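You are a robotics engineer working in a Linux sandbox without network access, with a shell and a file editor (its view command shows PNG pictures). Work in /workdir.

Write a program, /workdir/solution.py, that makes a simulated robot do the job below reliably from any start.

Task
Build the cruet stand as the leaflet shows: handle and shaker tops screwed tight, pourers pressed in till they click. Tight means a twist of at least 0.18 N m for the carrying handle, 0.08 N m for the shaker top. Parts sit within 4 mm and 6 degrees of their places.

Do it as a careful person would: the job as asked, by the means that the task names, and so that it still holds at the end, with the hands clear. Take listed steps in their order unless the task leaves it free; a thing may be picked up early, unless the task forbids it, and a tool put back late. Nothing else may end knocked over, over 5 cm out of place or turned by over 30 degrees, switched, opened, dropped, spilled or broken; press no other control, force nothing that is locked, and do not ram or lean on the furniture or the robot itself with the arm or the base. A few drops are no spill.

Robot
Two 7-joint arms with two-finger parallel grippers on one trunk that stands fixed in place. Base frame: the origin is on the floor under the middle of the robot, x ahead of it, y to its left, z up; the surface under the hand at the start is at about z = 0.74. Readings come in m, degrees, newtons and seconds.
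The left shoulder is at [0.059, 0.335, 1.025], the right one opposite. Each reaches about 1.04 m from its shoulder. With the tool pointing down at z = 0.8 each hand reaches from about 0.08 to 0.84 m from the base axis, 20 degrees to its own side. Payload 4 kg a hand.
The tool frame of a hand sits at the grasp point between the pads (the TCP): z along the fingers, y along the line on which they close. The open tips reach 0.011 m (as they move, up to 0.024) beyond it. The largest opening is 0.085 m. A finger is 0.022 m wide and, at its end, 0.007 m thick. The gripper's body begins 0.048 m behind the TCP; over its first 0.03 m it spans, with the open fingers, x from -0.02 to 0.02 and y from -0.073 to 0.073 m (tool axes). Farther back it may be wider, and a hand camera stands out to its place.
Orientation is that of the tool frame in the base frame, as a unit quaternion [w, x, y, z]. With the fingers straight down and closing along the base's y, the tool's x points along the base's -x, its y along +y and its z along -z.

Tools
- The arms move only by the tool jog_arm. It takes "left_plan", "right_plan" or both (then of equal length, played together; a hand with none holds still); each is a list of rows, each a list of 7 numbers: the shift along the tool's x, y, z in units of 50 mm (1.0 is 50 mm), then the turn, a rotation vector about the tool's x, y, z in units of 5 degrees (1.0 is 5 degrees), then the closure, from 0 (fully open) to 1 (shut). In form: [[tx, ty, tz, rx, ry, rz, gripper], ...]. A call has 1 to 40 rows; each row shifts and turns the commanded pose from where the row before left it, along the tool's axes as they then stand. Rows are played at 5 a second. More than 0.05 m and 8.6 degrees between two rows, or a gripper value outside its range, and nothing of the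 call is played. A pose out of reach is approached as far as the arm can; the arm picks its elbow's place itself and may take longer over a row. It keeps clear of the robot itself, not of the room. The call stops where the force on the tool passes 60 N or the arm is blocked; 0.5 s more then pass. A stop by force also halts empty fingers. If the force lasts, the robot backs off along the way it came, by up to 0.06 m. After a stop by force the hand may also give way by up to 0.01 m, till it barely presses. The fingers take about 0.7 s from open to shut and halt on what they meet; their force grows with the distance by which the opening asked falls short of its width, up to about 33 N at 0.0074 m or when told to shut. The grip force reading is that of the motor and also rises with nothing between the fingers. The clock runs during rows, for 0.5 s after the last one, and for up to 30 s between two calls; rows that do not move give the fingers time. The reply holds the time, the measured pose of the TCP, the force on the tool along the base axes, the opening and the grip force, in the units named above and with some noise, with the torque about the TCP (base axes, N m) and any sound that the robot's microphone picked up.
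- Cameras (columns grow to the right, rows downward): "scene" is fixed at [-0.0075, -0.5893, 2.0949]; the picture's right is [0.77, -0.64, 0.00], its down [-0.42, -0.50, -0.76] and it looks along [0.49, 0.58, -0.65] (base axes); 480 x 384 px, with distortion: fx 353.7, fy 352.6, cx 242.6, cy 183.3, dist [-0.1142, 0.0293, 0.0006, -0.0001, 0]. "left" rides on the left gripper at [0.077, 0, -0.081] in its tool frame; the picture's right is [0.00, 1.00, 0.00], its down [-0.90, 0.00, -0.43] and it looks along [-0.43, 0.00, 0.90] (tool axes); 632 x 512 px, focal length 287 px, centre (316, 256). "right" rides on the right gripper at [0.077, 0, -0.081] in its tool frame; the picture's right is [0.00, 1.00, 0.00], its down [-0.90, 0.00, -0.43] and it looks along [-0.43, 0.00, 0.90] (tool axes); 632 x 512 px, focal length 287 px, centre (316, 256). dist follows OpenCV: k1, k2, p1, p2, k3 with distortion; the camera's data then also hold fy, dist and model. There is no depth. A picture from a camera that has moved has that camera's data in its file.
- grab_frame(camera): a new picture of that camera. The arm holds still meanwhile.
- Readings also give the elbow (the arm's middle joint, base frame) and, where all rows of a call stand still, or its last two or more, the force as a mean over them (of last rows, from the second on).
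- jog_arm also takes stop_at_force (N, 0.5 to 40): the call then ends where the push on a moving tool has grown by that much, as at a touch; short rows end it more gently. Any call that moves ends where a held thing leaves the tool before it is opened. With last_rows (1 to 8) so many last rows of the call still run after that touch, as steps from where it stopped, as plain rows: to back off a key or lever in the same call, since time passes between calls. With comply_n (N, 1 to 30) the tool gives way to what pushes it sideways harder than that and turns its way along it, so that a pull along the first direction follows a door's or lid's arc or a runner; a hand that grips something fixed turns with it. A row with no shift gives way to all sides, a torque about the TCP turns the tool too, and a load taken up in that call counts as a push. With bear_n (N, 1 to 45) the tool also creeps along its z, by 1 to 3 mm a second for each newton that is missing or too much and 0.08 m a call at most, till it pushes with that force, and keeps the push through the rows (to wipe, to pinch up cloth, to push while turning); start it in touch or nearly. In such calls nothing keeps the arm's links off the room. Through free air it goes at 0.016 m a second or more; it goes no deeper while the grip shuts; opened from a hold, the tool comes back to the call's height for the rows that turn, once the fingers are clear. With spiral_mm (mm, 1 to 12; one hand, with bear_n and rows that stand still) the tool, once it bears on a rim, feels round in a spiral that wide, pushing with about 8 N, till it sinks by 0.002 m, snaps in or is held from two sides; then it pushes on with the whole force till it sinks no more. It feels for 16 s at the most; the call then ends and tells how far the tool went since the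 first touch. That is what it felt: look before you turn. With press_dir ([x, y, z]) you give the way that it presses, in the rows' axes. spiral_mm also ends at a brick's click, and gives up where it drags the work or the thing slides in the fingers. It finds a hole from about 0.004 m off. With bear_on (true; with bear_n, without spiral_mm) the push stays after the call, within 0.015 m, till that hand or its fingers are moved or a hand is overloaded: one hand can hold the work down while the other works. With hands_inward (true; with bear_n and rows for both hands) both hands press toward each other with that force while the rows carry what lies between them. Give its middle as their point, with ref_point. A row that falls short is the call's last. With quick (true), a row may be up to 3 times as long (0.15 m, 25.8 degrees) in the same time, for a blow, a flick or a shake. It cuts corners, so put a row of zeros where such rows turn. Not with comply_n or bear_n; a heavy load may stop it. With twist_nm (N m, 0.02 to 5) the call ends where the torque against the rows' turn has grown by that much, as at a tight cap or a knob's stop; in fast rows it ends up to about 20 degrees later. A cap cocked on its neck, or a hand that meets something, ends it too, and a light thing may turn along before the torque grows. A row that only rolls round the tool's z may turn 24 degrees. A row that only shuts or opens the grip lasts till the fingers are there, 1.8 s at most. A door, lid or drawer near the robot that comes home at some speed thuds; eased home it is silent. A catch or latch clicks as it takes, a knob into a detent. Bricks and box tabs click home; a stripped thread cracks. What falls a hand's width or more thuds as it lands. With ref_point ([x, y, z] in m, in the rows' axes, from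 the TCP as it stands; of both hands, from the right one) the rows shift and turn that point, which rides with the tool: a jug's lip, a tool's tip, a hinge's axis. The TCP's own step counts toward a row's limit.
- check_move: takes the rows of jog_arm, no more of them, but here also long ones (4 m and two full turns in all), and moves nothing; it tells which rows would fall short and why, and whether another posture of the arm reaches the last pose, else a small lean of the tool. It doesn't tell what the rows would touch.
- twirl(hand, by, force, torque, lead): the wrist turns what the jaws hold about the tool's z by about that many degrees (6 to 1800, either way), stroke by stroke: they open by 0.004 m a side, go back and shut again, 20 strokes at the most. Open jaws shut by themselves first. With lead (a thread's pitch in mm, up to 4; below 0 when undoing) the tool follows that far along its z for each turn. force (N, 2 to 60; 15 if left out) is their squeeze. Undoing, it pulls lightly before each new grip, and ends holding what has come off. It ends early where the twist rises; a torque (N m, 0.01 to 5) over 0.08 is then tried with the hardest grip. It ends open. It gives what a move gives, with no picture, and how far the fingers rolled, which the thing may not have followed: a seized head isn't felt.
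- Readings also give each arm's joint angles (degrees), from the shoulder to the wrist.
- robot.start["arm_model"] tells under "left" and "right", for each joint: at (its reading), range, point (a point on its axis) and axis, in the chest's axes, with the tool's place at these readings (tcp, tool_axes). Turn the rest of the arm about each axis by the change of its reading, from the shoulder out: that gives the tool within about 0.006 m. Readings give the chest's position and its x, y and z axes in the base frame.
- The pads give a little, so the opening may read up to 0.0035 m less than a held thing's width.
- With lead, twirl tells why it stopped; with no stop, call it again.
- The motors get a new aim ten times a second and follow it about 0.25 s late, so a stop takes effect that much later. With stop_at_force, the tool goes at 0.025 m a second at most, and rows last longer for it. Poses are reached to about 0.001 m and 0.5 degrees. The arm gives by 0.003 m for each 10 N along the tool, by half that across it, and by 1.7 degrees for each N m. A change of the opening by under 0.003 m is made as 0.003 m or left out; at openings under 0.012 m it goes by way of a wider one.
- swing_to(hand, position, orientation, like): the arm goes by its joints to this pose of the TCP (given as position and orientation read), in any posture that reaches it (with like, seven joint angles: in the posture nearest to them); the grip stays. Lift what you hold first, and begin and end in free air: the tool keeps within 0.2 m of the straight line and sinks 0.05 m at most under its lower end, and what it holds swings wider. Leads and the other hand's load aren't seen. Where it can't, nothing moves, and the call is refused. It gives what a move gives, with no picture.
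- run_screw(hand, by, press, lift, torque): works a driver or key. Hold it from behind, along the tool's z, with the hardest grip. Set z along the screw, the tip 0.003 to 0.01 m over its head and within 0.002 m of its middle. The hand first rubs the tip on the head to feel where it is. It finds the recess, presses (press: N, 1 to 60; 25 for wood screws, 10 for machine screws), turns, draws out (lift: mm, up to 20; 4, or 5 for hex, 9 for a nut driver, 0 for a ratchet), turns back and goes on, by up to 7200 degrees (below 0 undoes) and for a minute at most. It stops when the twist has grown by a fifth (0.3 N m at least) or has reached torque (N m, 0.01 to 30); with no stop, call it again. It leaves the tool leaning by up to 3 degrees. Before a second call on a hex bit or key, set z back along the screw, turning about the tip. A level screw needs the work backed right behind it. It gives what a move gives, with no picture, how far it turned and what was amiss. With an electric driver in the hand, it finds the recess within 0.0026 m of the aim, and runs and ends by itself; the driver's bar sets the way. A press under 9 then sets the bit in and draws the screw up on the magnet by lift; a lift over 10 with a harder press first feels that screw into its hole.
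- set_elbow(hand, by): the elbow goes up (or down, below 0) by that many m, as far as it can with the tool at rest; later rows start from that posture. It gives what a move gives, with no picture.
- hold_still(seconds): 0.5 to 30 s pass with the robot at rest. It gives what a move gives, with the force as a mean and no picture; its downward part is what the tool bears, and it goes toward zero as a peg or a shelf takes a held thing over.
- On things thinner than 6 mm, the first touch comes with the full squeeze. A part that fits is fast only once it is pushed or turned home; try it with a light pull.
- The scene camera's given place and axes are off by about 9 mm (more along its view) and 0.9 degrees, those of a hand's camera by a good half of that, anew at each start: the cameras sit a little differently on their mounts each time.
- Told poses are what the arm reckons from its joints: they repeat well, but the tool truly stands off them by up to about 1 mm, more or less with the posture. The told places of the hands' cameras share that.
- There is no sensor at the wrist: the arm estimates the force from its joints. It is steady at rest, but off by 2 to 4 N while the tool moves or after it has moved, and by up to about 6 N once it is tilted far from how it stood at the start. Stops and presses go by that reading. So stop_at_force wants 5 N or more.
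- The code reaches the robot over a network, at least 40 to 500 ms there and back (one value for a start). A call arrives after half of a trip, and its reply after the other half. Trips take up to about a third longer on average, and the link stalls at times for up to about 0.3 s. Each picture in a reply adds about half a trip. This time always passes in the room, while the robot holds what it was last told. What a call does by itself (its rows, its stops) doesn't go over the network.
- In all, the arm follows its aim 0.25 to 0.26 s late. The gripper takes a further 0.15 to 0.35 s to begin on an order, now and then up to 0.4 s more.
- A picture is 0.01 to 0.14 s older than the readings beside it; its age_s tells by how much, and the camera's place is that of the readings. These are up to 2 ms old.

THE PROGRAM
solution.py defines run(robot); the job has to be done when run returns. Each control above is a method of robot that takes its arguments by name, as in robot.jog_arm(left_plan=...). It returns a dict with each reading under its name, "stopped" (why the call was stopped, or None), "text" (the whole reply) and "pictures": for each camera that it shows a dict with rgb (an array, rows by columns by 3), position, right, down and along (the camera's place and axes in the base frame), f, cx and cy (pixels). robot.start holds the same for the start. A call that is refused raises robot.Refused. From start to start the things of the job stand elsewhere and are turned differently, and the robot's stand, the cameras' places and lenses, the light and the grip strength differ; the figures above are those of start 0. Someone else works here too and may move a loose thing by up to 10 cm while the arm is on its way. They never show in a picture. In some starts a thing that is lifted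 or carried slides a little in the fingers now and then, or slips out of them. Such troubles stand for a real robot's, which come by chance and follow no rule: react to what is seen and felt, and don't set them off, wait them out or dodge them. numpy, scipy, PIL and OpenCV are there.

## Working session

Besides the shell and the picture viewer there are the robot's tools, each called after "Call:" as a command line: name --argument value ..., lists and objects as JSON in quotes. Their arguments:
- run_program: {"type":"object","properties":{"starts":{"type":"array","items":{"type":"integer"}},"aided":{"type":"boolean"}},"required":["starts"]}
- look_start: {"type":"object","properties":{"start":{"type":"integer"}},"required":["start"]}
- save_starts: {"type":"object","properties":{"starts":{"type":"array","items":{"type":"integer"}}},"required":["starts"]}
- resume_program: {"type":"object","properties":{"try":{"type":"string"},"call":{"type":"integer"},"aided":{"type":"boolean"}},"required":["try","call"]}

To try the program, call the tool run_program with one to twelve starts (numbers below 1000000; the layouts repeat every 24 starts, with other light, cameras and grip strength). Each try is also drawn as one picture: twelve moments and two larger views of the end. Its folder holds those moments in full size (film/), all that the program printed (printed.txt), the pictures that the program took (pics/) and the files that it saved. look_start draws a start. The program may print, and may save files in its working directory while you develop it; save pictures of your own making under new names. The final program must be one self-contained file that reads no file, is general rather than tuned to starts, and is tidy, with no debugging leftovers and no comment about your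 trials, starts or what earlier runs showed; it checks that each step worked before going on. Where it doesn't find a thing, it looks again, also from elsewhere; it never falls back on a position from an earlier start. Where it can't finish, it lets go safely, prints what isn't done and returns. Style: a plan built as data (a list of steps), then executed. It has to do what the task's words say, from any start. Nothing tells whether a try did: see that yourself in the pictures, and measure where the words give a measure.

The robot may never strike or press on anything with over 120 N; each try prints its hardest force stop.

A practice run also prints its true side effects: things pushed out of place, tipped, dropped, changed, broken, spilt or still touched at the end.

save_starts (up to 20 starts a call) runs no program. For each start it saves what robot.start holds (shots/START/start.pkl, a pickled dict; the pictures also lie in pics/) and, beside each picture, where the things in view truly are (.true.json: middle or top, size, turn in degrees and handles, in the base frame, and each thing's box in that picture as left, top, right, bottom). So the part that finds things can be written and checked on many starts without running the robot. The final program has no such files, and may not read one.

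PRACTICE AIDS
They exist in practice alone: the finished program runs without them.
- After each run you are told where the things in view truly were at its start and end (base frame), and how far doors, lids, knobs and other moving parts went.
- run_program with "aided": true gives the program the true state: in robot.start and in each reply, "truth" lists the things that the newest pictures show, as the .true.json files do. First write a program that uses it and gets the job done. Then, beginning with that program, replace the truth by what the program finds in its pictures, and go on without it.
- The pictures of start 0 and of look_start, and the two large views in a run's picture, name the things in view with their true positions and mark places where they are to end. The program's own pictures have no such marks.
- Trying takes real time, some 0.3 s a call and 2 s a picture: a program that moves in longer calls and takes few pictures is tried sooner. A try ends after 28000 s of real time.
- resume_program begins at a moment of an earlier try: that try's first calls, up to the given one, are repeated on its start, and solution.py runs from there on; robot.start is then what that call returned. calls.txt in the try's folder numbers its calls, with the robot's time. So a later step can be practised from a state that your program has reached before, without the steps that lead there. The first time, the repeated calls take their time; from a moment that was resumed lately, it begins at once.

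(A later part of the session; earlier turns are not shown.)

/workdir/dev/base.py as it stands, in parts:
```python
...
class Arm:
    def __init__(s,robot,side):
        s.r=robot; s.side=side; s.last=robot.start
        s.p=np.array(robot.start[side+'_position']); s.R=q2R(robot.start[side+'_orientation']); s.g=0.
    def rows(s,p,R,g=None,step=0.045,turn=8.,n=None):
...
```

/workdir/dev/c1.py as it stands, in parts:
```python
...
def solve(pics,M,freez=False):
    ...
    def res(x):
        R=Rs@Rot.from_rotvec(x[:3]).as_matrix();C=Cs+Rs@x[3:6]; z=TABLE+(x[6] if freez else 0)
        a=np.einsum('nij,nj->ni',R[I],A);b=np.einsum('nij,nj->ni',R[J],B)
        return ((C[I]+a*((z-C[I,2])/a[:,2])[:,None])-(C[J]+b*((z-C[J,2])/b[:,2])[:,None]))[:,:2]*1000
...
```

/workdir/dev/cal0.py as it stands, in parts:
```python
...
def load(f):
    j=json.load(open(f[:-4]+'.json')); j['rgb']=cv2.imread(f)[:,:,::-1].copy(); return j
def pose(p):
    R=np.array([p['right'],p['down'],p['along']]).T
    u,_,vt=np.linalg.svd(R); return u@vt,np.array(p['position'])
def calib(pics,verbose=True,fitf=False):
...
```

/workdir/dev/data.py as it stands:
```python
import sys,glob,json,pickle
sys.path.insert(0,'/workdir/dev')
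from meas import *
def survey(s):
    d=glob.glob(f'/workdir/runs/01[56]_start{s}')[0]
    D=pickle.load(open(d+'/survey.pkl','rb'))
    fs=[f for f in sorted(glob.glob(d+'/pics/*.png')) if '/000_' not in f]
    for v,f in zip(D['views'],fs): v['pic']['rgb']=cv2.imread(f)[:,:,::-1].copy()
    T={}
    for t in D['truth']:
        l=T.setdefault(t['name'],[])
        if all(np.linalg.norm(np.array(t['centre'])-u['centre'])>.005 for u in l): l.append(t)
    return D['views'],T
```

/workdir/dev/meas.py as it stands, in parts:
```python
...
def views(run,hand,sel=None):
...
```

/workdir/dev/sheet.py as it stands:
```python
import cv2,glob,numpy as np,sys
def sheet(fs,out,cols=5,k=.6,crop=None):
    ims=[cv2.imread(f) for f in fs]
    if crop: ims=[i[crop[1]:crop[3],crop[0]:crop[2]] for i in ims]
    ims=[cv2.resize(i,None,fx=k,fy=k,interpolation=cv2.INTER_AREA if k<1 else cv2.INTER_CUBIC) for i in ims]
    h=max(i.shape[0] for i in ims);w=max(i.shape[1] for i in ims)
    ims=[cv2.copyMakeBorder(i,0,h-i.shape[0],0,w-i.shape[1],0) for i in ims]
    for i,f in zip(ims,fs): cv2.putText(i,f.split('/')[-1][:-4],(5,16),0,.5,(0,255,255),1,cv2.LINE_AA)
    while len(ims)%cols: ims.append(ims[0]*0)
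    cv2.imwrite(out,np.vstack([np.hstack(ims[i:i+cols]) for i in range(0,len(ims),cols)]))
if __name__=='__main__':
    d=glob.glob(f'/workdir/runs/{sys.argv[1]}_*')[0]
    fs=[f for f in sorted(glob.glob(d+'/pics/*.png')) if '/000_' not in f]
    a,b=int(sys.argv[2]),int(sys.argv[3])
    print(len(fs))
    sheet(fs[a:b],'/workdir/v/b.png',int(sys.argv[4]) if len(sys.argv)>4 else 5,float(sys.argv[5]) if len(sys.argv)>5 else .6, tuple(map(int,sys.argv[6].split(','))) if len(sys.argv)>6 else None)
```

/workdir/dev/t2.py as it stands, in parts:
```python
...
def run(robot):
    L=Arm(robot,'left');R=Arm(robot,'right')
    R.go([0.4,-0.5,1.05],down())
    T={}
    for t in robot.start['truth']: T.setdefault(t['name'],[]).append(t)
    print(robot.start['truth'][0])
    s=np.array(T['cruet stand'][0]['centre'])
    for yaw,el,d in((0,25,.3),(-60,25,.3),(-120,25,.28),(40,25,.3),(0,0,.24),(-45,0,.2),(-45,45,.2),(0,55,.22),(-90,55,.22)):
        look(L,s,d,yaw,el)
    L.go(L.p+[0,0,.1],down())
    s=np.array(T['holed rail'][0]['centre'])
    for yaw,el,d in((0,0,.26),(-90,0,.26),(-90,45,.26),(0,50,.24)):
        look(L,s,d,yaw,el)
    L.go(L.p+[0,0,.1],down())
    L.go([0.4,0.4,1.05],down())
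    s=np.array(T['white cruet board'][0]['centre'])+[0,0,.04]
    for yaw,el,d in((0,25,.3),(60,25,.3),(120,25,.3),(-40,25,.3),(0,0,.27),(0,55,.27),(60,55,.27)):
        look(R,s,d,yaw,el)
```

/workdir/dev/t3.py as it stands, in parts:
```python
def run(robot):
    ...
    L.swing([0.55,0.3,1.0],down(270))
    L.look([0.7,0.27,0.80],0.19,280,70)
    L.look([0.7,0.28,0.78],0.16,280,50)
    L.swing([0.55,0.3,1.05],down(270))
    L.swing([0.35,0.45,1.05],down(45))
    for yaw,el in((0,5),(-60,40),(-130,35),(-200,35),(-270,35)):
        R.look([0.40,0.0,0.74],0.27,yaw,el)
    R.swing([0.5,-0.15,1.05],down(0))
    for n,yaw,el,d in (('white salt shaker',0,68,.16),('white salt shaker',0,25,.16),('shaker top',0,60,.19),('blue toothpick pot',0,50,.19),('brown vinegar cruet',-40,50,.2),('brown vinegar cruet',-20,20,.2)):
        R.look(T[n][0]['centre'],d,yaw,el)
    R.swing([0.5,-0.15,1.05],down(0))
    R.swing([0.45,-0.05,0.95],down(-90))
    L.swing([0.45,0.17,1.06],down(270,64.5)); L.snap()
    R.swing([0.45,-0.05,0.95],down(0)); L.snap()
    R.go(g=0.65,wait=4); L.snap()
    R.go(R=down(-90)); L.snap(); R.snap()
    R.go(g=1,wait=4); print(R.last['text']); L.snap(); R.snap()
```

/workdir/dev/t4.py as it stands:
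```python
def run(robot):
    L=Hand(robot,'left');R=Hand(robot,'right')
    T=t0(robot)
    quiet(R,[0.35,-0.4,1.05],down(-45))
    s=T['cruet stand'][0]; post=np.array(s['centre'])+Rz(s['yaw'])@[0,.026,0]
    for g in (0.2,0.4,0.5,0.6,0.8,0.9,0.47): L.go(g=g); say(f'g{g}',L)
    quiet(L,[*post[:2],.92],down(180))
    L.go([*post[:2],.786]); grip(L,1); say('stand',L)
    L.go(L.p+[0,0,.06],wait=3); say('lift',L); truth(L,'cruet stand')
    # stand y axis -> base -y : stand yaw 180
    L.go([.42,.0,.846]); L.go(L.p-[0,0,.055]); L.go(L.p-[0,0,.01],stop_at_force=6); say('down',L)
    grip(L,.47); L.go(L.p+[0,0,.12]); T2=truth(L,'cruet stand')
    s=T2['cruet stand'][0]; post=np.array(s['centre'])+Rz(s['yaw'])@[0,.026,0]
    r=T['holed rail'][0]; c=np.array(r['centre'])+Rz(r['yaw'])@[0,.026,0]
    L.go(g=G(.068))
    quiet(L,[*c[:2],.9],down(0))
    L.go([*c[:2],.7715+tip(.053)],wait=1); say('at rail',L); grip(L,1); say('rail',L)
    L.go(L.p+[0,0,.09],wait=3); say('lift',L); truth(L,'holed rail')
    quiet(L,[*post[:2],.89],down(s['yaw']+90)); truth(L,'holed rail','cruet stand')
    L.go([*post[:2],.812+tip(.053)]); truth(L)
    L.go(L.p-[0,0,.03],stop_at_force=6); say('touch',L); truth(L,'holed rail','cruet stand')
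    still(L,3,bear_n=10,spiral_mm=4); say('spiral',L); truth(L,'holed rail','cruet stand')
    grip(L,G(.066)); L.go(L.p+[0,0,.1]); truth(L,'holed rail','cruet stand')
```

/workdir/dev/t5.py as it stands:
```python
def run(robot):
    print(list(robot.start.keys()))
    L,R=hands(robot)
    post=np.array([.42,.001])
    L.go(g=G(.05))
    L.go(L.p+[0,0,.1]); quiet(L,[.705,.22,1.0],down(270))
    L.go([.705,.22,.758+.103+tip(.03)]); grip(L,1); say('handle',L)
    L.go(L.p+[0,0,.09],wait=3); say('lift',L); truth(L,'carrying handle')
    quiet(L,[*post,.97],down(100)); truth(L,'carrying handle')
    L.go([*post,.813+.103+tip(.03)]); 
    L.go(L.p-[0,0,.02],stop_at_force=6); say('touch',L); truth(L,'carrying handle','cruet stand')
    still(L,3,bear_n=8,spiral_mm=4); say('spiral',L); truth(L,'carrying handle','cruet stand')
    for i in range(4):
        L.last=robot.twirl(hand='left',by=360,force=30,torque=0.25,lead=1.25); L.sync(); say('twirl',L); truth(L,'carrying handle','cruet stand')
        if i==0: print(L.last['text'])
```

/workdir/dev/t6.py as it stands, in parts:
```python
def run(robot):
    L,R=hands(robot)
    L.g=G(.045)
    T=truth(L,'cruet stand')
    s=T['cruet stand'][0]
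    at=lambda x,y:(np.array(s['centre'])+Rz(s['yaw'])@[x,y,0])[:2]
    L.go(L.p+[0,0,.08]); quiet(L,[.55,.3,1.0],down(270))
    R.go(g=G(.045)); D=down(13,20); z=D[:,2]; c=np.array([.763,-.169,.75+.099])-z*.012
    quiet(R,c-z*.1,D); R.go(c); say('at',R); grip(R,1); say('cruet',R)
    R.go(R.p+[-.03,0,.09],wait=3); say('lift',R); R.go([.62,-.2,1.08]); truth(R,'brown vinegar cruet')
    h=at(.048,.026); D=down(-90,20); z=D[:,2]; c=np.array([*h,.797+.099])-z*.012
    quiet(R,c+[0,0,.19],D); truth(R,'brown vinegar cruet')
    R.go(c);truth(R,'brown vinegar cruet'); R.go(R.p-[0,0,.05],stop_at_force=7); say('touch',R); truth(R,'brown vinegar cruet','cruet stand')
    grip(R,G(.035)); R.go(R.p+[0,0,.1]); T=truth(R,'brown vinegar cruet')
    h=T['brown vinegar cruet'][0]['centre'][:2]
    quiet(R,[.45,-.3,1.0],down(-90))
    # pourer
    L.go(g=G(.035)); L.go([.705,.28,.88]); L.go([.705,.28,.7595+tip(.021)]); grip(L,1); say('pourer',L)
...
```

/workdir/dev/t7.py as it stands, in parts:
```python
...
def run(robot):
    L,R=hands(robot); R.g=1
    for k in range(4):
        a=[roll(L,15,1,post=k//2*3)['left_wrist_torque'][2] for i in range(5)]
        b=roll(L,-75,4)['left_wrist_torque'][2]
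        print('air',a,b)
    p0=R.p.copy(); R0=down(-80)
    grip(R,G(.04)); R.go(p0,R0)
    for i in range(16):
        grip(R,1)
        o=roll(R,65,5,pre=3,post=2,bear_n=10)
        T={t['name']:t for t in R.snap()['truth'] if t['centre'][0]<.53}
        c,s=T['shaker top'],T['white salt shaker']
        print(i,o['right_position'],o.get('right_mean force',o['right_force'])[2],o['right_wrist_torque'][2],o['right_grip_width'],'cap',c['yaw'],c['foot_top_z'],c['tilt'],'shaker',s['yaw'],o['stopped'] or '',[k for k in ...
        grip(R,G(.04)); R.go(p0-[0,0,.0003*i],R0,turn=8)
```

```bash
cd /workdir; python3 - <<'EOF'
import sys; sys.path.insert(0,'dev')
from data import *
V=views('005','right'); print(list(V)); 
import os
print(sorted(os.listdir('runs/005_start16/pics'))[::2])
from sheet import sheet
fs=[f for f in sorted(glob.glob('runs/005_start16/pics/*.png')) if '/000_' not in f]
sheet(fs,'v/b.png',6,.5,(0,0,632,420))
EOF
```

```text
654 371 rot [-0.06    0.2205  0.0603] t [-1.5905  2.977   7.4709] med 0.23373220247520726 z [0.7386 0.7404 0.7415]
[39, 41, 43, 46, 48, 50, 53]
['000_left.json', '000_right.json', '000_scene.json', '003_left.json', '006_left.json', '008_left.json', '011_left.json', '013_left.json', '015_left.json', '018_left.json', '020_left.json', '023_left.json', '026_left.json', '029_left.json', '031_left.json', '034_left.json', '039_right.json', '041_right.json', '043_right.json', '046_right.json', '048_right.json', '050_right.json', '053_right.json']
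```

View /workdir/v/b.png

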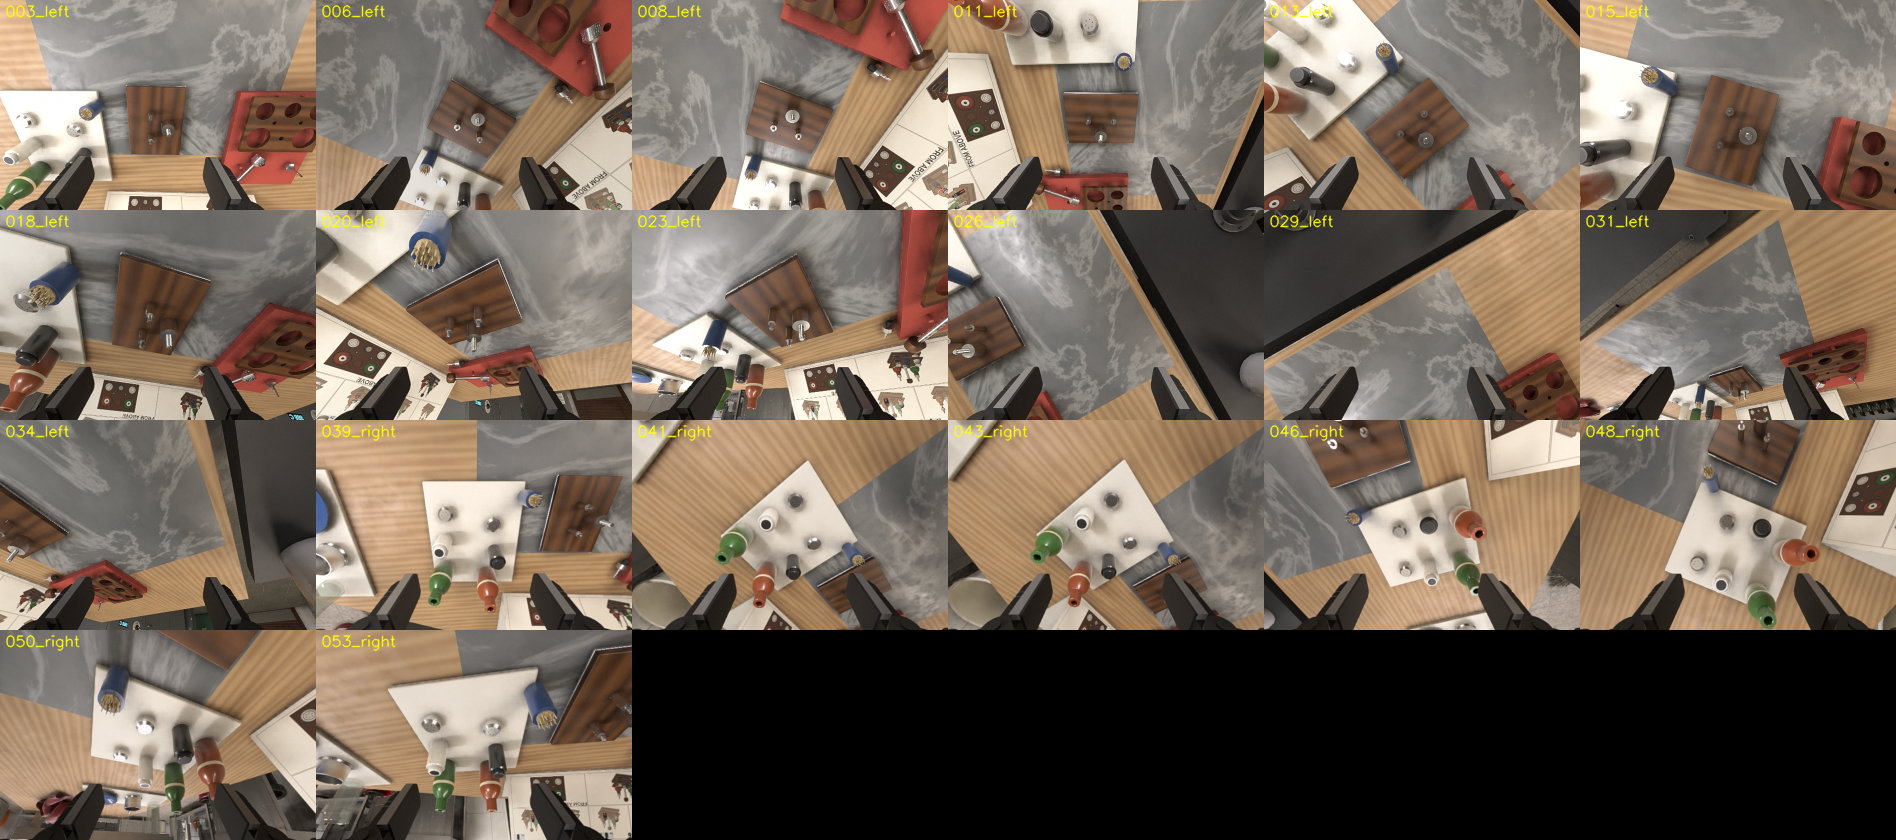

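```bash
cd /workdir; cat > src/a_shapes.py <<'EOF'
"""Builds the cruet stand as its leaflet shows.

Both hand cameras survey the table, and the parts are found by fitting their outlines to the
pictures. The stand is drawn onto the free table in front of the robot. Each step of PLAN then
fetches one part, stands it up if it lies, sets it in, fastens it and checks the result.
"""
from dataclasses import dataclass, field

import cv2
import numpy as np
from scipy.optimize import least_squares
from scipy.spatial.transform import Rotation

MM = 1e-3
TABLE = 0.74
X, Y, UP = np.eye(3)
SHUFFLE = np.random.default_rng(0)


class Trouble(Exception):
    """A step did not work out."""


# ---------------------------------------------------------------- geometry

def unit(v):
    v = np.asarray(v, float)
    return v / (np.linalg.norm(v, axis=-1, keepdims=True) + 1e-12)


def length(v):
    return np.linalg.norm(v, axis=-1)


def turn(axis, degrees):
    """Rotation matrix (or a stack of them) about an axis."""
    return Rotation.from_rotvec(unit(axis) * np.radians(degrees)[..., None]).as_matrix()


def angle(a, b):
    return np.degrees(np.arccos(np.clip(np.sum(unit(a) * unit(b), -1), -1, 1)))


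def heading(v):
    return np.degrees(np.arctan2(v[1], v[0]))


def frame(z, x):
    """Axes with this z, and with x as near to the given x as can be."""
    z = unit(z)
    y = unit(np.cross(z, x + np.array([1e-7, 2e-7, 3e-7])))
    return np.stack([np.cross(y, z), y, z], -1)


def steps(first, last, most):
    """The middles of equal pieces, none longer than most."""
    count = max(1, int(np.ceil(abs(last - first) / most)))
    return first + (np.arange(count) + 0.5) / count * (last - first)


@dataclass
class Pose:
    p: np.ndarray
    R: np.ndarray = field(default_factory=lambda: np.eye(3))

    def __matmul__(self, other):
        if isinstance(other, Pose):
            return Pose(self.p + self.R @ other.p, self.R @ other.R)
        return self.p + np.asarray(other) @ self.R.T

    def inverse(self):
        return Pose(-self.p @ self.R, self.R.T)

    def shifted(self, by):
        return Pose(self.p + by, self.R)

    def turned(self, axis, degrees, about=None):
        R, about = turn(axis, degrees), self.p if about is None else about
        return Pose(about + R @ (self.p - about), R @ self.R)

    @property
    def z(self):
        return self.R[:, 2]


# ---------------------------------------------------------------- shapes

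class Lathe:
    """A turned part, given from foot to top as (height, radius, paint from there on) in mm."""

    def __init__(self, *profile):
        self.z, self.r = np.array([corner[:2] for corner in profile]).T * MM
        self.height, self.reach = self.z[-1], self.z[-1] / 2 + self.r.max() / 2
        self.middle = self.height / 2 * UP
        self.normals = unit(np.c_[np.diff(self.z), -np.diff(self.r)])
        paints = [corner[2] for corner in profile[:-1]]
        limbs, rings, skin = [], [], []
        for i, paint in enumerate(paints):
            z, r, dz, dr = self.z[i], self.r[i], *np.diff([self.z, self.r])[:, i]
            for t in steps(0, 1, 3 * MM / np.hypot(dz, dr)):
                if dz > 0:
                    limbs += [(z + t * dz, r + t * dr, dr / dz, side) for side in (-1, 1)]
                skin += [(z + t * dz, r + t * dr, a, i, PAINTS[paint].index)
                         for a in steps(-np.pi, np.pi, 3 * MM / (r + t * dr))]
            if i and (paint != paints[i - 1] or self.normals[i] @ self.normals[i - 1] < 0.8):
                rings += [(z, r, a, i) for a in steps(-np.pi, np.pi, 3 * MM / r)]
        self.limbs, self.rings, self.skin = (np.array(rows).T for rows in (limbs, rings, skin))
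        self.around = np.c_[self.skin[1] * np.cos(self.skin[2]),
                            self.skin[1] * np.sin(self.skin[2]), self.skin[0]]

    def radius(self, z):
        return np.interp(z, self.z, self.r)

    def distance(self, points):
        """From the surface, below zero inside."""
        z, r = points[..., 2, None], np.hypot(points[..., 0], points[..., 1])[..., None]
        dz, dr = np.diff(self.z), np.diff(self.r)
        t = np.clip(((z - self.z[:-1]) * dz + (r - self.r[:-1]) * dr) / (dz**2 + dr**2), 0, 1)
        gap = np.hypot(z - self.z[:-1] - t * dz, r - self.r[:-1] - t * dr).min(-1)
        return np.where(r[..., 0] < self.radius(z[..., 0]), -gap, gap)

    def hides(self, points, eye):
        ray = eye - points
        nearest = -np.sum(points[:, :2] * ray[:, :2], 1) / (np.sum(ray[:, :2]**2, 1) + 1e-12)
        t = np.c_[(self.z - points[:, 2:]) / (ray[:, 2:] + 1e-9), nearest]
        limit = np.c_[np.tile(self.r, (len(t), 1)), self.radius(points[:, 2] + nearest * ray[:, 2])]
        off = length(points[:, None, :2] + t[..., None] * ray[:, None, :2])
        return ((t > 1e-3) & (t < 1) & (off < limit - 0.4 * MM)).any(1)

    def _facing(self, band, z, r, a, eye):
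        out, up = self.normals[band.astype(int)].T
        return (out * (eye[0] * np.cos(a) - r) + up * (eye[2] - z)) / length(eye - self.middle)

    def outline(self, eye):
        """Points and directions of the edges that show from the eye."""
        spin = frame(UP, eye)
        eye = eye @ spin
        z, r, slope, side = self.limbs
        cos = (r + slope * (eye[2] - z)) / (eye[0] + 1e-9)
        sin = side * np.sqrt(np.maximum(1 - cos**2, 0))
        points, tangents = [np.c_[r * cos, r * sin, z]], [np.c_[slope * cos, slope * sin, side**2]]
        z, r, a, band = self.rings
        points = np.vstack(points + [np.c_[r * np.cos(a), r * np.sin(a), z]])
        tangents = np.vstack(tangents + [np.c_[-np.sin(a), np.cos(a), 0 * a]])
        facing = np.maximum(self._facing(band, z, r, a, eye), self._facing(band - 1, z, r, a, eye))
        keep = np.r_[abs(cos) < 0.95, facing > 0] & ~self.hides(points, eye)
        return points[keep] @ spin.T, tangents[keep] @ spin.T

    def faces(self, eye):
        """Points and paints of the surface that shows from the eye."""
        spin = frame(UP, eye)
        eye = eye @ spin
        z, r, a, band, paint = self.skin
        keep = (self._facing(band, z, r, a, eye) > 0.55) & ~self.hides(self.around, eye)
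        return self.around[keep] @ spin.T, paint[keep].astype(int)


class Slab:
    """A plate with holes (x, y, radius) and posts (x, y, radius, top), in mm."""

    def __init__(self, size, paint, holes=(), posts=()):
        self.half, self.height = np.array(size[:2]) / 2 * MM, size[2] * MM
        self.middle, self.reach = self.height * UP, length(self.half)
        self.holes, self.posts = np.reshape(holes, (-1, 3)) * MM, np.reshape(posts, (-1, 4)) * MM
        a, b = self.half
        edges = [(x, side * b, self.height, 1, 0) for side in (-1, 1) for x in steps(-a, a, 6 * MM)]
        edges += [(side * a, y, self.height, 0, 1) for side in (-1, 1) for y in steps(-b, b, 6 * MM)]
        for x, y, r, z in [(*hole, self.height) for hole in self.holes] + list(self.posts):
            edges += [(x + r * np.cos(t), y + r * np.sin(t), z, -np.sin(t), np.cos(t))
                      for t in steps(0, 2 * np.pi, 3 * MM / r)]
        self.edges = np.c_[edges, np.zeros(len(edges))]
        top = np.array([(x, y, self.height) for x in steps(-a, a, 8 * MM) for y in steps(-b, b, 8 * MM)])
        self.top = top[self._inset(top) > 3 * MM]
        self.around = np.vstack([top, self.edges[:, :3], self.edges[:, :3] * [1, 1, 0]])
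        self.paint = PAINTS[paint].index

    def _inset(self, points):
        """How far the points lie within the plate's face."""
        beyond = abs(points[..., :2]) - self.half
        inset = -length(np.maximum(beyond, 0)) - np.minimum(beyond.max(-1), 0)
        for x, y, r in self.holes:
            inset = np.minimum(inset, length(points[..., :2] - [x, y]) - r)
        return inset

    def distance(self, points):
        z = points[..., 2]
        pairs = [(-self._inset(points), np.maximum(z - self.height, -z))]
        pairs += [(length(points[..., :2] - [x, y]) - r, z - top) for x, y, r, top in self.posts]
        return np.min([np.hypot(np.maximum(a, 0), np.maximum(b, 0)) + np.minimum(np.maximum(a, b), 0)
                       for a, b in pairs], 0)

    def hides(self, points, eye):
        t = (self.height - points[:, 2:]) / (eye[2] - points[:, 2:])
        return (t[:, 0] > 2e-3) & (self._inset(points + t * (eye - points)) > -0.5 * MM)

    def outline(self, eye):
        return self.edges[:, :3], self.edges[:, 3:]

    def faces(self, eye):
        return self.top, np.full(len(self.top), self.paint)


@dataclass
class Paint:
    """Mean and spread of log brightness, log red/green and log blue/green."""
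    index: int
    mean: tuple
    spread: tuple


PAINTS = {name: Paint(i, *look) for i, (name, look) in enumerate({
    "green": ((0, 0, 0), (1, 1, 1)),
    "brown": ((0, 0, 0), (1, 1, 1)),
    "white": ((0, 0, 0), (1, 1, 1)),
    "black": ((0, 0, 0), (1, 1, 1)),
    "blue": ((0, 0, 0), (1, 1, 1)),
    "red": ((0, 0, 0), (1, 1, 1)),
    "walnut": ((0, 0, 0), (1, 1, 1)),
    "birch": ((0, 0, 0), (1, 1, 1)),
    "chrome": ((0, 0, 0), (1, 1, 1)),
}.items())}


def cruet(paint):
    return Lathe((0, 0, paint), (0, 23, paint), (52, 23, "white"), (59, 23, paint), (62, 23, paint),
                 (70, 21.5, paint), (77, 19, paint), (84, 15, paint), (89, 10.7, paint),
                 (112, 10.7, paint), (112, 5.7, "black"), (112, 0))


def shaker(paint):
    return Lathe((0, 0, paint), (0, 16.5, paint), (56, 16.5, paint), (58, 14.5, paint),
                 (58, 11.8, paint), (66, 11.8, paint), (66, 9, "black"), (66, 0))


RAIL_HOLES = [(-48, 26, 24.2), (48, 26, 24.2), (-52, -33, 17.5), (52, -33, 17.5), (0, -35, 15),
              (0, 26, 4.5), (-26, -9, 3.3), (26, -9, 3.3)]
SHAPES = {
    "red board": Slab((240, 190, 18), "red"),
    "white board": Slab((240, 200, 10), "white"),
    "stand": Slab((160, 120, 16), "walnut", posts=[(0, 26, 12.5, 44), (0, 26, 3.8, 68),
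                                                   (-26, -9, 6, 44), (26, -9, 6, 44)]),
    "rail": Slab((160, 120, 8), "walnut", holes=RAIL_HOLES),
    "oil cruet": cruet("green"),
    "vinegar cruet": cruet("brown"),
    "salt shaker": shaker("white"),
    "pepper shaker": shaker("black"),
    "pot": Lathe((0, 0, "blue"), (0, 14, "blue"), (54, 14, "blue"), (54, 11, "birch"),
                 (66, 9, "birch"), (66, 0)),
    "handle": Lathe((0, 0, "chrome"), (0, 12.5, "chrome"), (18, 12.5, "chrome"), (24, 5, "chrome"),
                    (100, 5, "walnut"), (100, 8, "walnut"), (107, 15, "walnut"),
                    (121, 15, "walnut"), (127, 10, "walnut"), (127, 0)),
    "pourer": Lathe((0, 0, "black"), (0, 5, "black"), (12, 5, "chrome"), (12, 10.5, "chrome"),
                    (22, 10.5, "chrome"), (26, 3.7, "chrome"), (52, 2.2, "chrome"), (52, 0)),
    "top": Lathe((0, 0, "chrome"), (0, 15, "chrome"), (12, 15, "chrome"), (17, 11, "chrome"), (17, 0)),
}


@dataclass(eq=False)
class Thing:
    kind: str
    pose: Pose

    @property
    def shape(self):
        return SHAPES[self.kind]

    @property
    def middle(self):
        return self.pose @ self.shape.middle

    def distance(self, points):
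        return self.shape.distance(self.pose.inverse() @ points)

    def hides(self, points, eye):
        back = self.pose.inverse()
        return self.shape.hides(back @ points, back @ eye)

EOF
cat > src/b_vision.py <<'EOF'

# ---------------------------------------------------------------- pictures

def camera_pose(picture):
    axes = np.array([picture["right"], picture["down"], picture["along"]]).T
    return Pose(np.array(picture["position"]), Rotation.from_matrix(axes).as_matrix())


def lens(picture):
    return np.array([[picture["f"], 0, picture["cx"] - 0.5], [0, picture["f"], picture["cy"] - 0.5],
                     [0, 0, 1]])


def sample(image, pixels):
    flat = np.nan_to_num(pixels.reshape(len(pixels), -1, 2)).astype(np.float32)
    found = cv2.remap(image, flat, None, cv2.INTER_LINEAR, borderMode=cv2.BORDER_REPLICATE)
    return found.reshape(pixels.shape[:-1] + image.shape[2:])


class View:
    """A picture with the corrected place of its camera."""

    def __init__(self, picture, mount, covered):
        camera = camera_pose(picture) @ mount
        self.rgb, self.eye, self.matrix = picture["rgb"], camera.p, lens(picture) @ camera.R.T
        self.free = np.ones(self.rgb.shape[:2], np.uint8)
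        for corners in covered:
            cv2.fillConvexPoly(self.free, cv2.convexHull(np.int32(self.project(corners)[0])), 0)
        self.free = cv2.erode(self.free, np.ones((5, 5), np.uint8), borderValue=0)

    def project(self, points):
        h = (points - self.eye) @ self.matrix.T
        depth = np.maximum(h[..., 2:], 1e-3)
        return h[..., :2] / depth, depth

    def index(self, pixels):
        """Where the pixels lie in a flattened map; those outside come to lie on its rim."""
        rows, columns = self.free.shape
        u, v = np.clip(pixels[..., 0] + 0.5, 0, columns - 1), np.clip(pixels[..., 1] + 0.5, 0, rows - 1)
        return v.astype(np.int32) * columns + u.astype(np.int32)

    def shows(self, points, things=()):
        seen = self.free.ravel()[self.index(self.project(points)[0])] > 0
        for thing in things:
            seen &= ~thing.hides(points, self.eye)
        return seen

    def edges(self, points, tangents, reach):
        """For each model edge: how far across it the picture has one (pixels), how strong that is,
        and how many pixels it moves across for a shift of the point."""
        pixels, depth = self.project(points)
        slopes = (self.matrix[:2] - pixels[:, :, None] * self.matrix[2]) / depth[:, :, None]
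        along = unit(np.einsum("nij,nj->ni", slopes, tangents))
        across = along[:, ::-1] * [1, -1]
        offsets = np.arange(-reach - 1.5, reach + 1.6, 0.5)
        grid = (pixels[:, None, None] + offsets[:, None, None] * across[:, None, None]
                + np.array([-1.5, 0, 1.5])[:, None] * along[:, None, None])
        tone = np.log(sample(self.rgb.astype(np.float32), grid) + 25)
        middle = tone.mean(2)
        rise = length(middle[:, 3:-1] + middle[:, 4:] - middle[:, 1:-3] - middle[:, :-4]) / 3
        rise -= 0.5 * length(tone[:, 2:-2, 2] - tone[:, 2:-2, 0]) / 3
        offsets = offsets[2:-2]
        left, peak, right = rise[:, :-2], rise[:, 1:-1], rise[:, 2:]
        merit = np.where((peak >= left) & (peak > right), peak / (abs(peak) + 0.08), 0)
        best = np.argmax(merit * np.exp(-0.5 * (offsets[1:-1] / reach)**2), 1)
        left, peak, right, merit = (a[np.arange(len(best)), best] for a in (left, peak, right, merit))
        shift = offsets[1:-1][best] + 0.25 * (right - left) / np.maximum(2 * peak - left - right, 1e-6) * (merit > 0)
        return shift, np.maximum(merit, 0), np.einsum("ni,nij->nj", across, slopes)


def visible_outline(thing, view, others):
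    points, tangents = thing.shape.outline(thing.pose.inverse() @ view.eye)
    points, tangents = thing.pose @ points, tangents @ thing.pose.R.T
    near = [other for other in others if other is not thing and length(np.cross(
        other.middle - thing.middle, unit(view.eye - thing.middle))) < other.shape.reach + thing.shape.reach]
    seen = view.shows(points, near)
    return points[seen], tangents[seen]


def refine(thing, views, others, leeway, axes=np.eye(3), reaches=(5, 3, 2, 2)):
    """Fits the thing's outline to the views. leeway is how far it may lie from its present pose:
    mm along and degrees about the axes. Returns the fitted thing and how much of it is confirmed."""
    others = [other for other in others if other is not thing]
    stiffness = np.kron(np.eye(2), axes) / np.r_[np.array(leeway[:3]) * MM, np.radians(leeway[3:])]
    stiffness, moved = stiffness @ stiffness.T, np.zeros(6)
    thing, confirmed = Thing(thing.kind, thing.pose), 0
    for reach in reaches:
        found, middle = [], thing.middle
        for view in views:
            points, tangents = visible_outline(thing, view, others)
            if len(points) > 8:
                shift, merit, slope = view.edges(points, tangents, reach)
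                found.append(np.c_[shift, merit, slope, np.cross(points - middle, slope)])
        if not found:
            return thing, 0
        found = np.vstack(found)
        shift, merit, slope, step = found[:, 0], found[:, 1], found[:, 2:], np.zeros(6)
        for spread in (1, 0.6, 0.4, 0.3):
            weight = merit**2 / (1 + ((shift - slope @ step) / (spread * reach))**2)**2 / 4
            step = np.linalg.solve(slope.T * weight @ slope + stiffness,
                                   slope.T @ (weight * shift) - stiffness @ moved)
        moved += step
        thing.pose = thing.pose.turned(step[3:], np.degrees(length(step[3:])), middle).shifted(step[:3])
        confirmed = np.mean(merit * np.exp(-0.5 * (shift - slope @ step)**2))
    return thing, confirmed

EOF
cat > dev/lib.py <<'EOF'
import sys,glob,json,pickle,time,os
import numpy as np
np.set_printoptions(precision=4,suppress=True,linewidth=200)
exec(compile(''.join(open(f).read() for f in sorted(glob.glob('/workdir/src/[a-z]_*.py'))),'/workdir/dev/all.py','exec'))
open('/workdir/dev/all.py','w').write(''.join(open(f).read() for f in sorted(glob.glob('/workdir/src/[a-z]_*.py'))))
NAMES={'cruet stand':'stand','holed rail':'rail','green oil cruet':'oil cruet','brown vinegar cruet':'vinegar cruet','white salt shaker':'salt shaker','black pepper shaker':'pepper shaker','blue toothpick pot':'pot','carrying handle':'handle','pourer':'pourer','shaker top':'top','red drying board':'red board','white cruet board':'white board','cruet stand leaflet':'leaflet'}
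def load_survey(s):
    d=glob.glob(f'/workdir/runs/01[56]_start{s}')[0]
    D=pickle.load(open(d+'/survey.pkl','rb'))
    fs=[f for f in sorted(glob.glob(d+'/pics/*.png')) if '/000_' not in f]
    for v,f in zip(D['views'],fs): v['pic']['rgb']=cv2.imread(f)[:,:,::-1].copy()
    T=[]
    for t in D['truth']:
        t['kind']=NAMES.get(t['name'])
        if t['kind'] and all(u['kind']!=t['kind'] or np.linalg.norm(np.array(t['centre'])-u['centre'])>.005 for u in T): T.append(t)
    return D['views'],T
def tool_of(read,side):
    w,x,y,z=read[side+'_orientation']; return Pose(np.array(read[side+'_position']),Rotation.from_quat([x,y,z,w]).as_matrix())
def hcat(ims):
    h=max(i.shape[0] for i in ims); return np.hstack([cv2.copyMakeBorder(i,0,h-i.shape[0],0,3,0) for i in ims])
def vcat(ims):
    w=max(i.shape[1] for i in ims); return np.vstack([cv2.copyMakeBorder(i,0,3,0,w-i.shape[1],0) for i in ims])
def grid(ims,c): return vcat([hcat(ims[i:i+c]) for i in range(0,len(ims),c)])
def overlay(view,things,others=(),size=240,txt='',around=None,pad=1.15,gain=1.0):
    t=things[0]
    uv=view.project(t.pose@t.shape.around if around is None else around)[0]; c=(uv.max(0)+uv.min(0))/2; h=(uv.max(0)-uv.min(0)).max()/2*pad+3
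    k=size/(2*h); M=np.array([[k,0,size/2-k*c[0]],[0,k,size/2-k*c[1]]])
    im=cv2.warpAffine(view.rgb[:,:,::-1],M,(size,size),flags=cv2.INTER_CUBIC)
    im=(255*(im/255.)**(1/gain)).astype(np.uint8)
    for t in things:
        P,_=visible_outline(t,view,others)
        for q in view.project(P)[0]@M[:,:2].T+M[:,2]:
            if np.all(abs(q)<5000): cv2.circle(im,(int(q[0]*16),int(q[1]*16)),12,(255,255,0),-1,cv2.LINE_AA,4)
    cv2.putText(im,txt,(2,12),0,.42,(0,255,255),1,cv2.LINE_AA)
    return im
EOF
cat > dev/g1.py <<'EOF'
exec(open('/workdir/dev/lib.py').read())
CAL=pickle.load(open('/workdir/dev/cal.pkl','rb'))
def boxes(tool,w=.085):
    B=[]
    for s in(-1,1):
        for (x,y0,y1,z0,z1) in[(11,w*500,w*500+14,-28,12),(19,w*500-8,76,-70,-24)]:
            B.append(tool@(np.array([(a,s*b,c) for a in(-x,x) for b in(y0,y1) for c in(z0,z1)])*MM))
    return B
def views_of(s):
    V,T=load_survey(s); out=[]
    for v in V:
        x=CAL[s,v['side']]
        out.append(View(v['pic'],Pose(x[3:6],Rotation.from_rotvec(x[:3]).as_matrix()),boxes(tool_of(v['read'],v['side']))))
    return out,T
def best_views(views,p,n=6):
    vs=[v for v in views if v.shows(np.array([p]))[0]]
    return sorted(vs,key=lambda v:length(v.eye-p))[:n]
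if __name__=='__main__':
  GT={}
  for s in range(24):
    views,T=views_of(s); things=[]; line=''
    for t in T:
        if t['kind']=='leaflet': continue
        sh=SHAPES[t['kind']]; c=np.array(t['centre'])
        if isinstance(sh,Slab):
            yaw=t['yaw']+(90 if 'board' in t['kind'] else 0)
            th=Thing(t['kind'],Pose(np.r_[c[:2],t['foot_top_z'][0]],turn(UP,yaw)))
        elif t['tilt']<5: th=Thing(t['kind'],Pose(c-sh.middle))
        else:
            best=[]
            vs=best_views(views,c,4)
            for yaw in t['yaw']+np.array([90,-90]+[90+d+e for d in(0,180) for e in(-20,20)]):
                z=turn(UP,yaw)@turn(Y,t['tilt'])@UP
                best.append(refine(Thing(t['kind'],Pose(c-z*sh.height/2,frame(z,UP))),vs,[],(1,1,1,1,1,20),reaches=(8,6,4,2,2)))
            th=max(best,key=lambda b:b[1])[0]; th.pose=th.pose.shifted(c-th.middle)
        things.append(th)
    out=[]
    for th in things:
        lying=th.pose.z[2]<.9
        f,sc=refine(th,best_views(views,th.middle,8),[o for o in things if o is not th],(5,5,5,5,5,5) if lying else (5,5,5,.1,.1,5))
        out.append((th,f,sc))
    GT[s]=[(a.kind,a.pose.p,a.pose.R,b.pose.p,b.pose.R,c,a.middle,b.middle) for a,b,c in out]
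  pickle.dump(GT,open('/workdir/dev/gt.pkl','wb'))
  for k in SHAPES:
    for ly in(0,1):
        E=np.array([[*(g[7]-g[6])*1e3,g[5]] for s in GT for g in GT[s] if g[0]==k and (g[2][2,2]<.9)==ly])
        if len(E): print(k,ly,len(E),'mean',E.mean(0).round(2),'sd',E.std(0).round(2),'max',abs(E[:,:3]).max(0).round(1),'minscore',E[:,3].min().round(2))
EOF
time python3 dev/g1.py
```

```text
red board 0 24 mean [ 0.08 -0.28 -0.85  0.59] sd [0.91 0.64 0.52 0.05] max [1.9 1.6 2.2] minscore 0.44
white board 0 24 mean [ 0.06 -0.26 -2.02  0.76] sd [0.66 0.7  0.46 0.03] max [1.9 1.7 2.9] minscore 0.71
stand 0 24 mean [ 0.19 -0.26 -2.55  0.54] sd [0.74 0.62 0.76 0.04] max [2.1 1.5 4.7] minscore 0.46
rail 0 24 mean [ 0.09 -0.2  -0.73  0.68] sd [0.82 0.52 0.38 0.05] max [1.8 1.3 1.8] minscore 0.53
oil cruet 0 13 mean [ 0.02 -0.09  1.38  0.54] sd [0.67 0.77 0.97 0.06] max [1.3 1.6 2.9] minscore 0.44
oil cruet 1 11 mean [ 0.68 -0.71 -0.49  0.56] sd [1.19 1.01 0.37 0.04] max [2.9 2.1 1.3] minscore 0.48
vinegar cruet 0 19 mean [ 0.   -0.33  1.6   0.54] sd [0.52 0.73 0.88 0.04] max [1.3 1.7 2.9] minscore 0.44
vinegar cruet 1 5 mean [ 0.7   0.47 -0.46  0.52] sd [1.59 1.65 0.86 0.06] max [3.2 2.6 1.2] minscore 0.45
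salt shaker 0 15 mean [ 0.15 -0.45 -0.01  0.48] sd [0.51 0.53 0.42 0.04] max [1.3 1.5 1.3] minscore 0.42
salt shaker 1 9 mean [-0.03  0.05 -0.68  0.56] sd [0.21 0.73 0.7  0.03] max [0.4 1.4 2.4] minscore 0.52
pepper shaker 0 21 mean [ 0.11 -0.36  0.18  0.51] sd [0.45 0.62 0.74 0.06] max [0.9 1.5 1.7] minscore 0.39
pepper shaker 1 3 mean [ 0.38 -0.12 -1.69  0.51] sd [1.19 0.72 0.55 0.04] max [1.9 1.  2.4] minscore 0.45
pot 0 24 mean [ 0.21 -0.1   1.73  0.45] sd [0.56 0.76 0.92 0.04] max [1.3 1.8 3.8] minscore 0.39
handle 0 3 mean [ 0.41 -0.32  0.81  0.54] sd [0.8  0.39 0.37 0.03] max [1.5 0.8 1.3] minscore 0.52
handle 1 21 mean [ 0.15 -0.14 -0.12  0.29] sd [1.03 0.87 1.34 0.17] max [2.  1.7 3. ] minscore 0.1
pourer 0 29 mean [ 0.31 -0.24 -0.23  0.56] sd [0.8  0.66 0.63 0.06] max [1.8 1.6 1.6] minscore 0.42
pourer 1 19 mean [ 0.1  -0.1   0.33  0.53] sd [0.83 0.52 0.81 0.03] max [2.  0.9 1.5] minscore 0.46
top 0 48 mean [ 0.1  -0.14  0.35  0.56] sd [0.51 0.67 0.48 0.05] max [1.4 1.7 1.2] minscore 0.47
real	0m40.656s
user	0m40.564s
sys	0m0.134s
```

```bash
cd /workdir; sed -i "s/for yaw in t\['yaw'\]+np.array(.*$/for yaw in t['yaw']+(np.arange(0,360,15) if t['kind']=='handle' else np.array([90,-90])):/" dev/g1.py; python3 dev/g1.py | grep handle; cat > dev/g2.py <<'EOF'
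exec(open('/workdir/dev/lib.py').read())
import importlib.util; sys.path.insert(0,'/workdir/dev')
import cal0
GT=pickle.load(open('/workdir/dev/gt.pkl','rb'))
def close(run):
    out=[]
    for h in('left','right'):
        fs=sorted(glob.glob(f'/workdir/runs/{run}_*/pics/*{h}.png'))[1:]
        if len(fs)<3: continue
        pics=[cal0.load(f) for f in fs]; x=cal0.calib(pics,False)
        for p in pics:
            v=View(p,Pose(x[3:6],Rotation.from_rotvec(x[:3]).as_matrix()),[]); v.free[330:,:215]=0; v.free[330:,415:]=0; v.free[430:]=0; out.append(v)
    return out
ims=[]
for run,s,kinds in(('005',16,['stand','oil cruet','vinegar cruet','salt shaker','pepper shaker','pot','top']),('006',23,['handle','pourer'])):
    V=close(run); things=[Thing(g[0],Pose(g[1],g[2])) for g in GT[s]]
    for k in kinds:
      for th in [t for t in things if t.kind==k][:2 if k=='pourer' else 1]:
        vs=sorted([v for v in V if v.shows(th.pose@th.shape.around).all()],key=lambda v:length(v.eye-th.middle))[:4]
        f,sc=refine(th,vs,things,(5,5,5,3,3,3) if th.pose.z[2]<.9 else (5,5,.5,.1,.1,3))
        print(k,(f.middle-th.middle)*1e3,sc)
        for v in vs[:2]: ims.append(overlay(v,[f],[t for t in things if t is not th],size=380,txt=k,gain=1.2))
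cv2.imwrite('/workdir/v/b.png',grid(ims,5))
EOF
python3 dev/g2.py
```

```text
handle 0 3 mean [ 0.41 -0.32  0.81  0.54] sd [0.8  0.39 0.37 0.03] max [1.5 0.8 1.3] minscore 0.52
handle 1 21 mean [ 0.23 -0.04 -0.33  0.5 ] sd [0.96 0.67 0.92 0.04] max [1.9 1.7 2.6] minscore 0.4
stand [ 0.7312 -0.3178 -0.1673] 0.49259137184021984
oil cruet [ 0.3291 -0.5548 -0.0094] 0.5050678055400699
vinegar cruet [ 0.1948 -0.3362  0.0642] 0.5024993612241855
salt shaker [-0.2242 -0.509   0.0341] 0.4377889709972736
pepper shaker [-0.3548 -1.0804 -0.163 ] 0.4634769240396488
pot [ 0.4701 -0.414  -0.0317] 0.3375997184229064
top [-0.2614 -0.3152  0.152 ] 0.4394476934754213
handle [ 1.1291 -1.419   0.0209] 0.4136726902874986
pourer [ 1.6165 -0.2388  2.5165] 0.508107205165824
pourer [ 1.5078 -0.5506  0.2363] 0.47492711405414983
```

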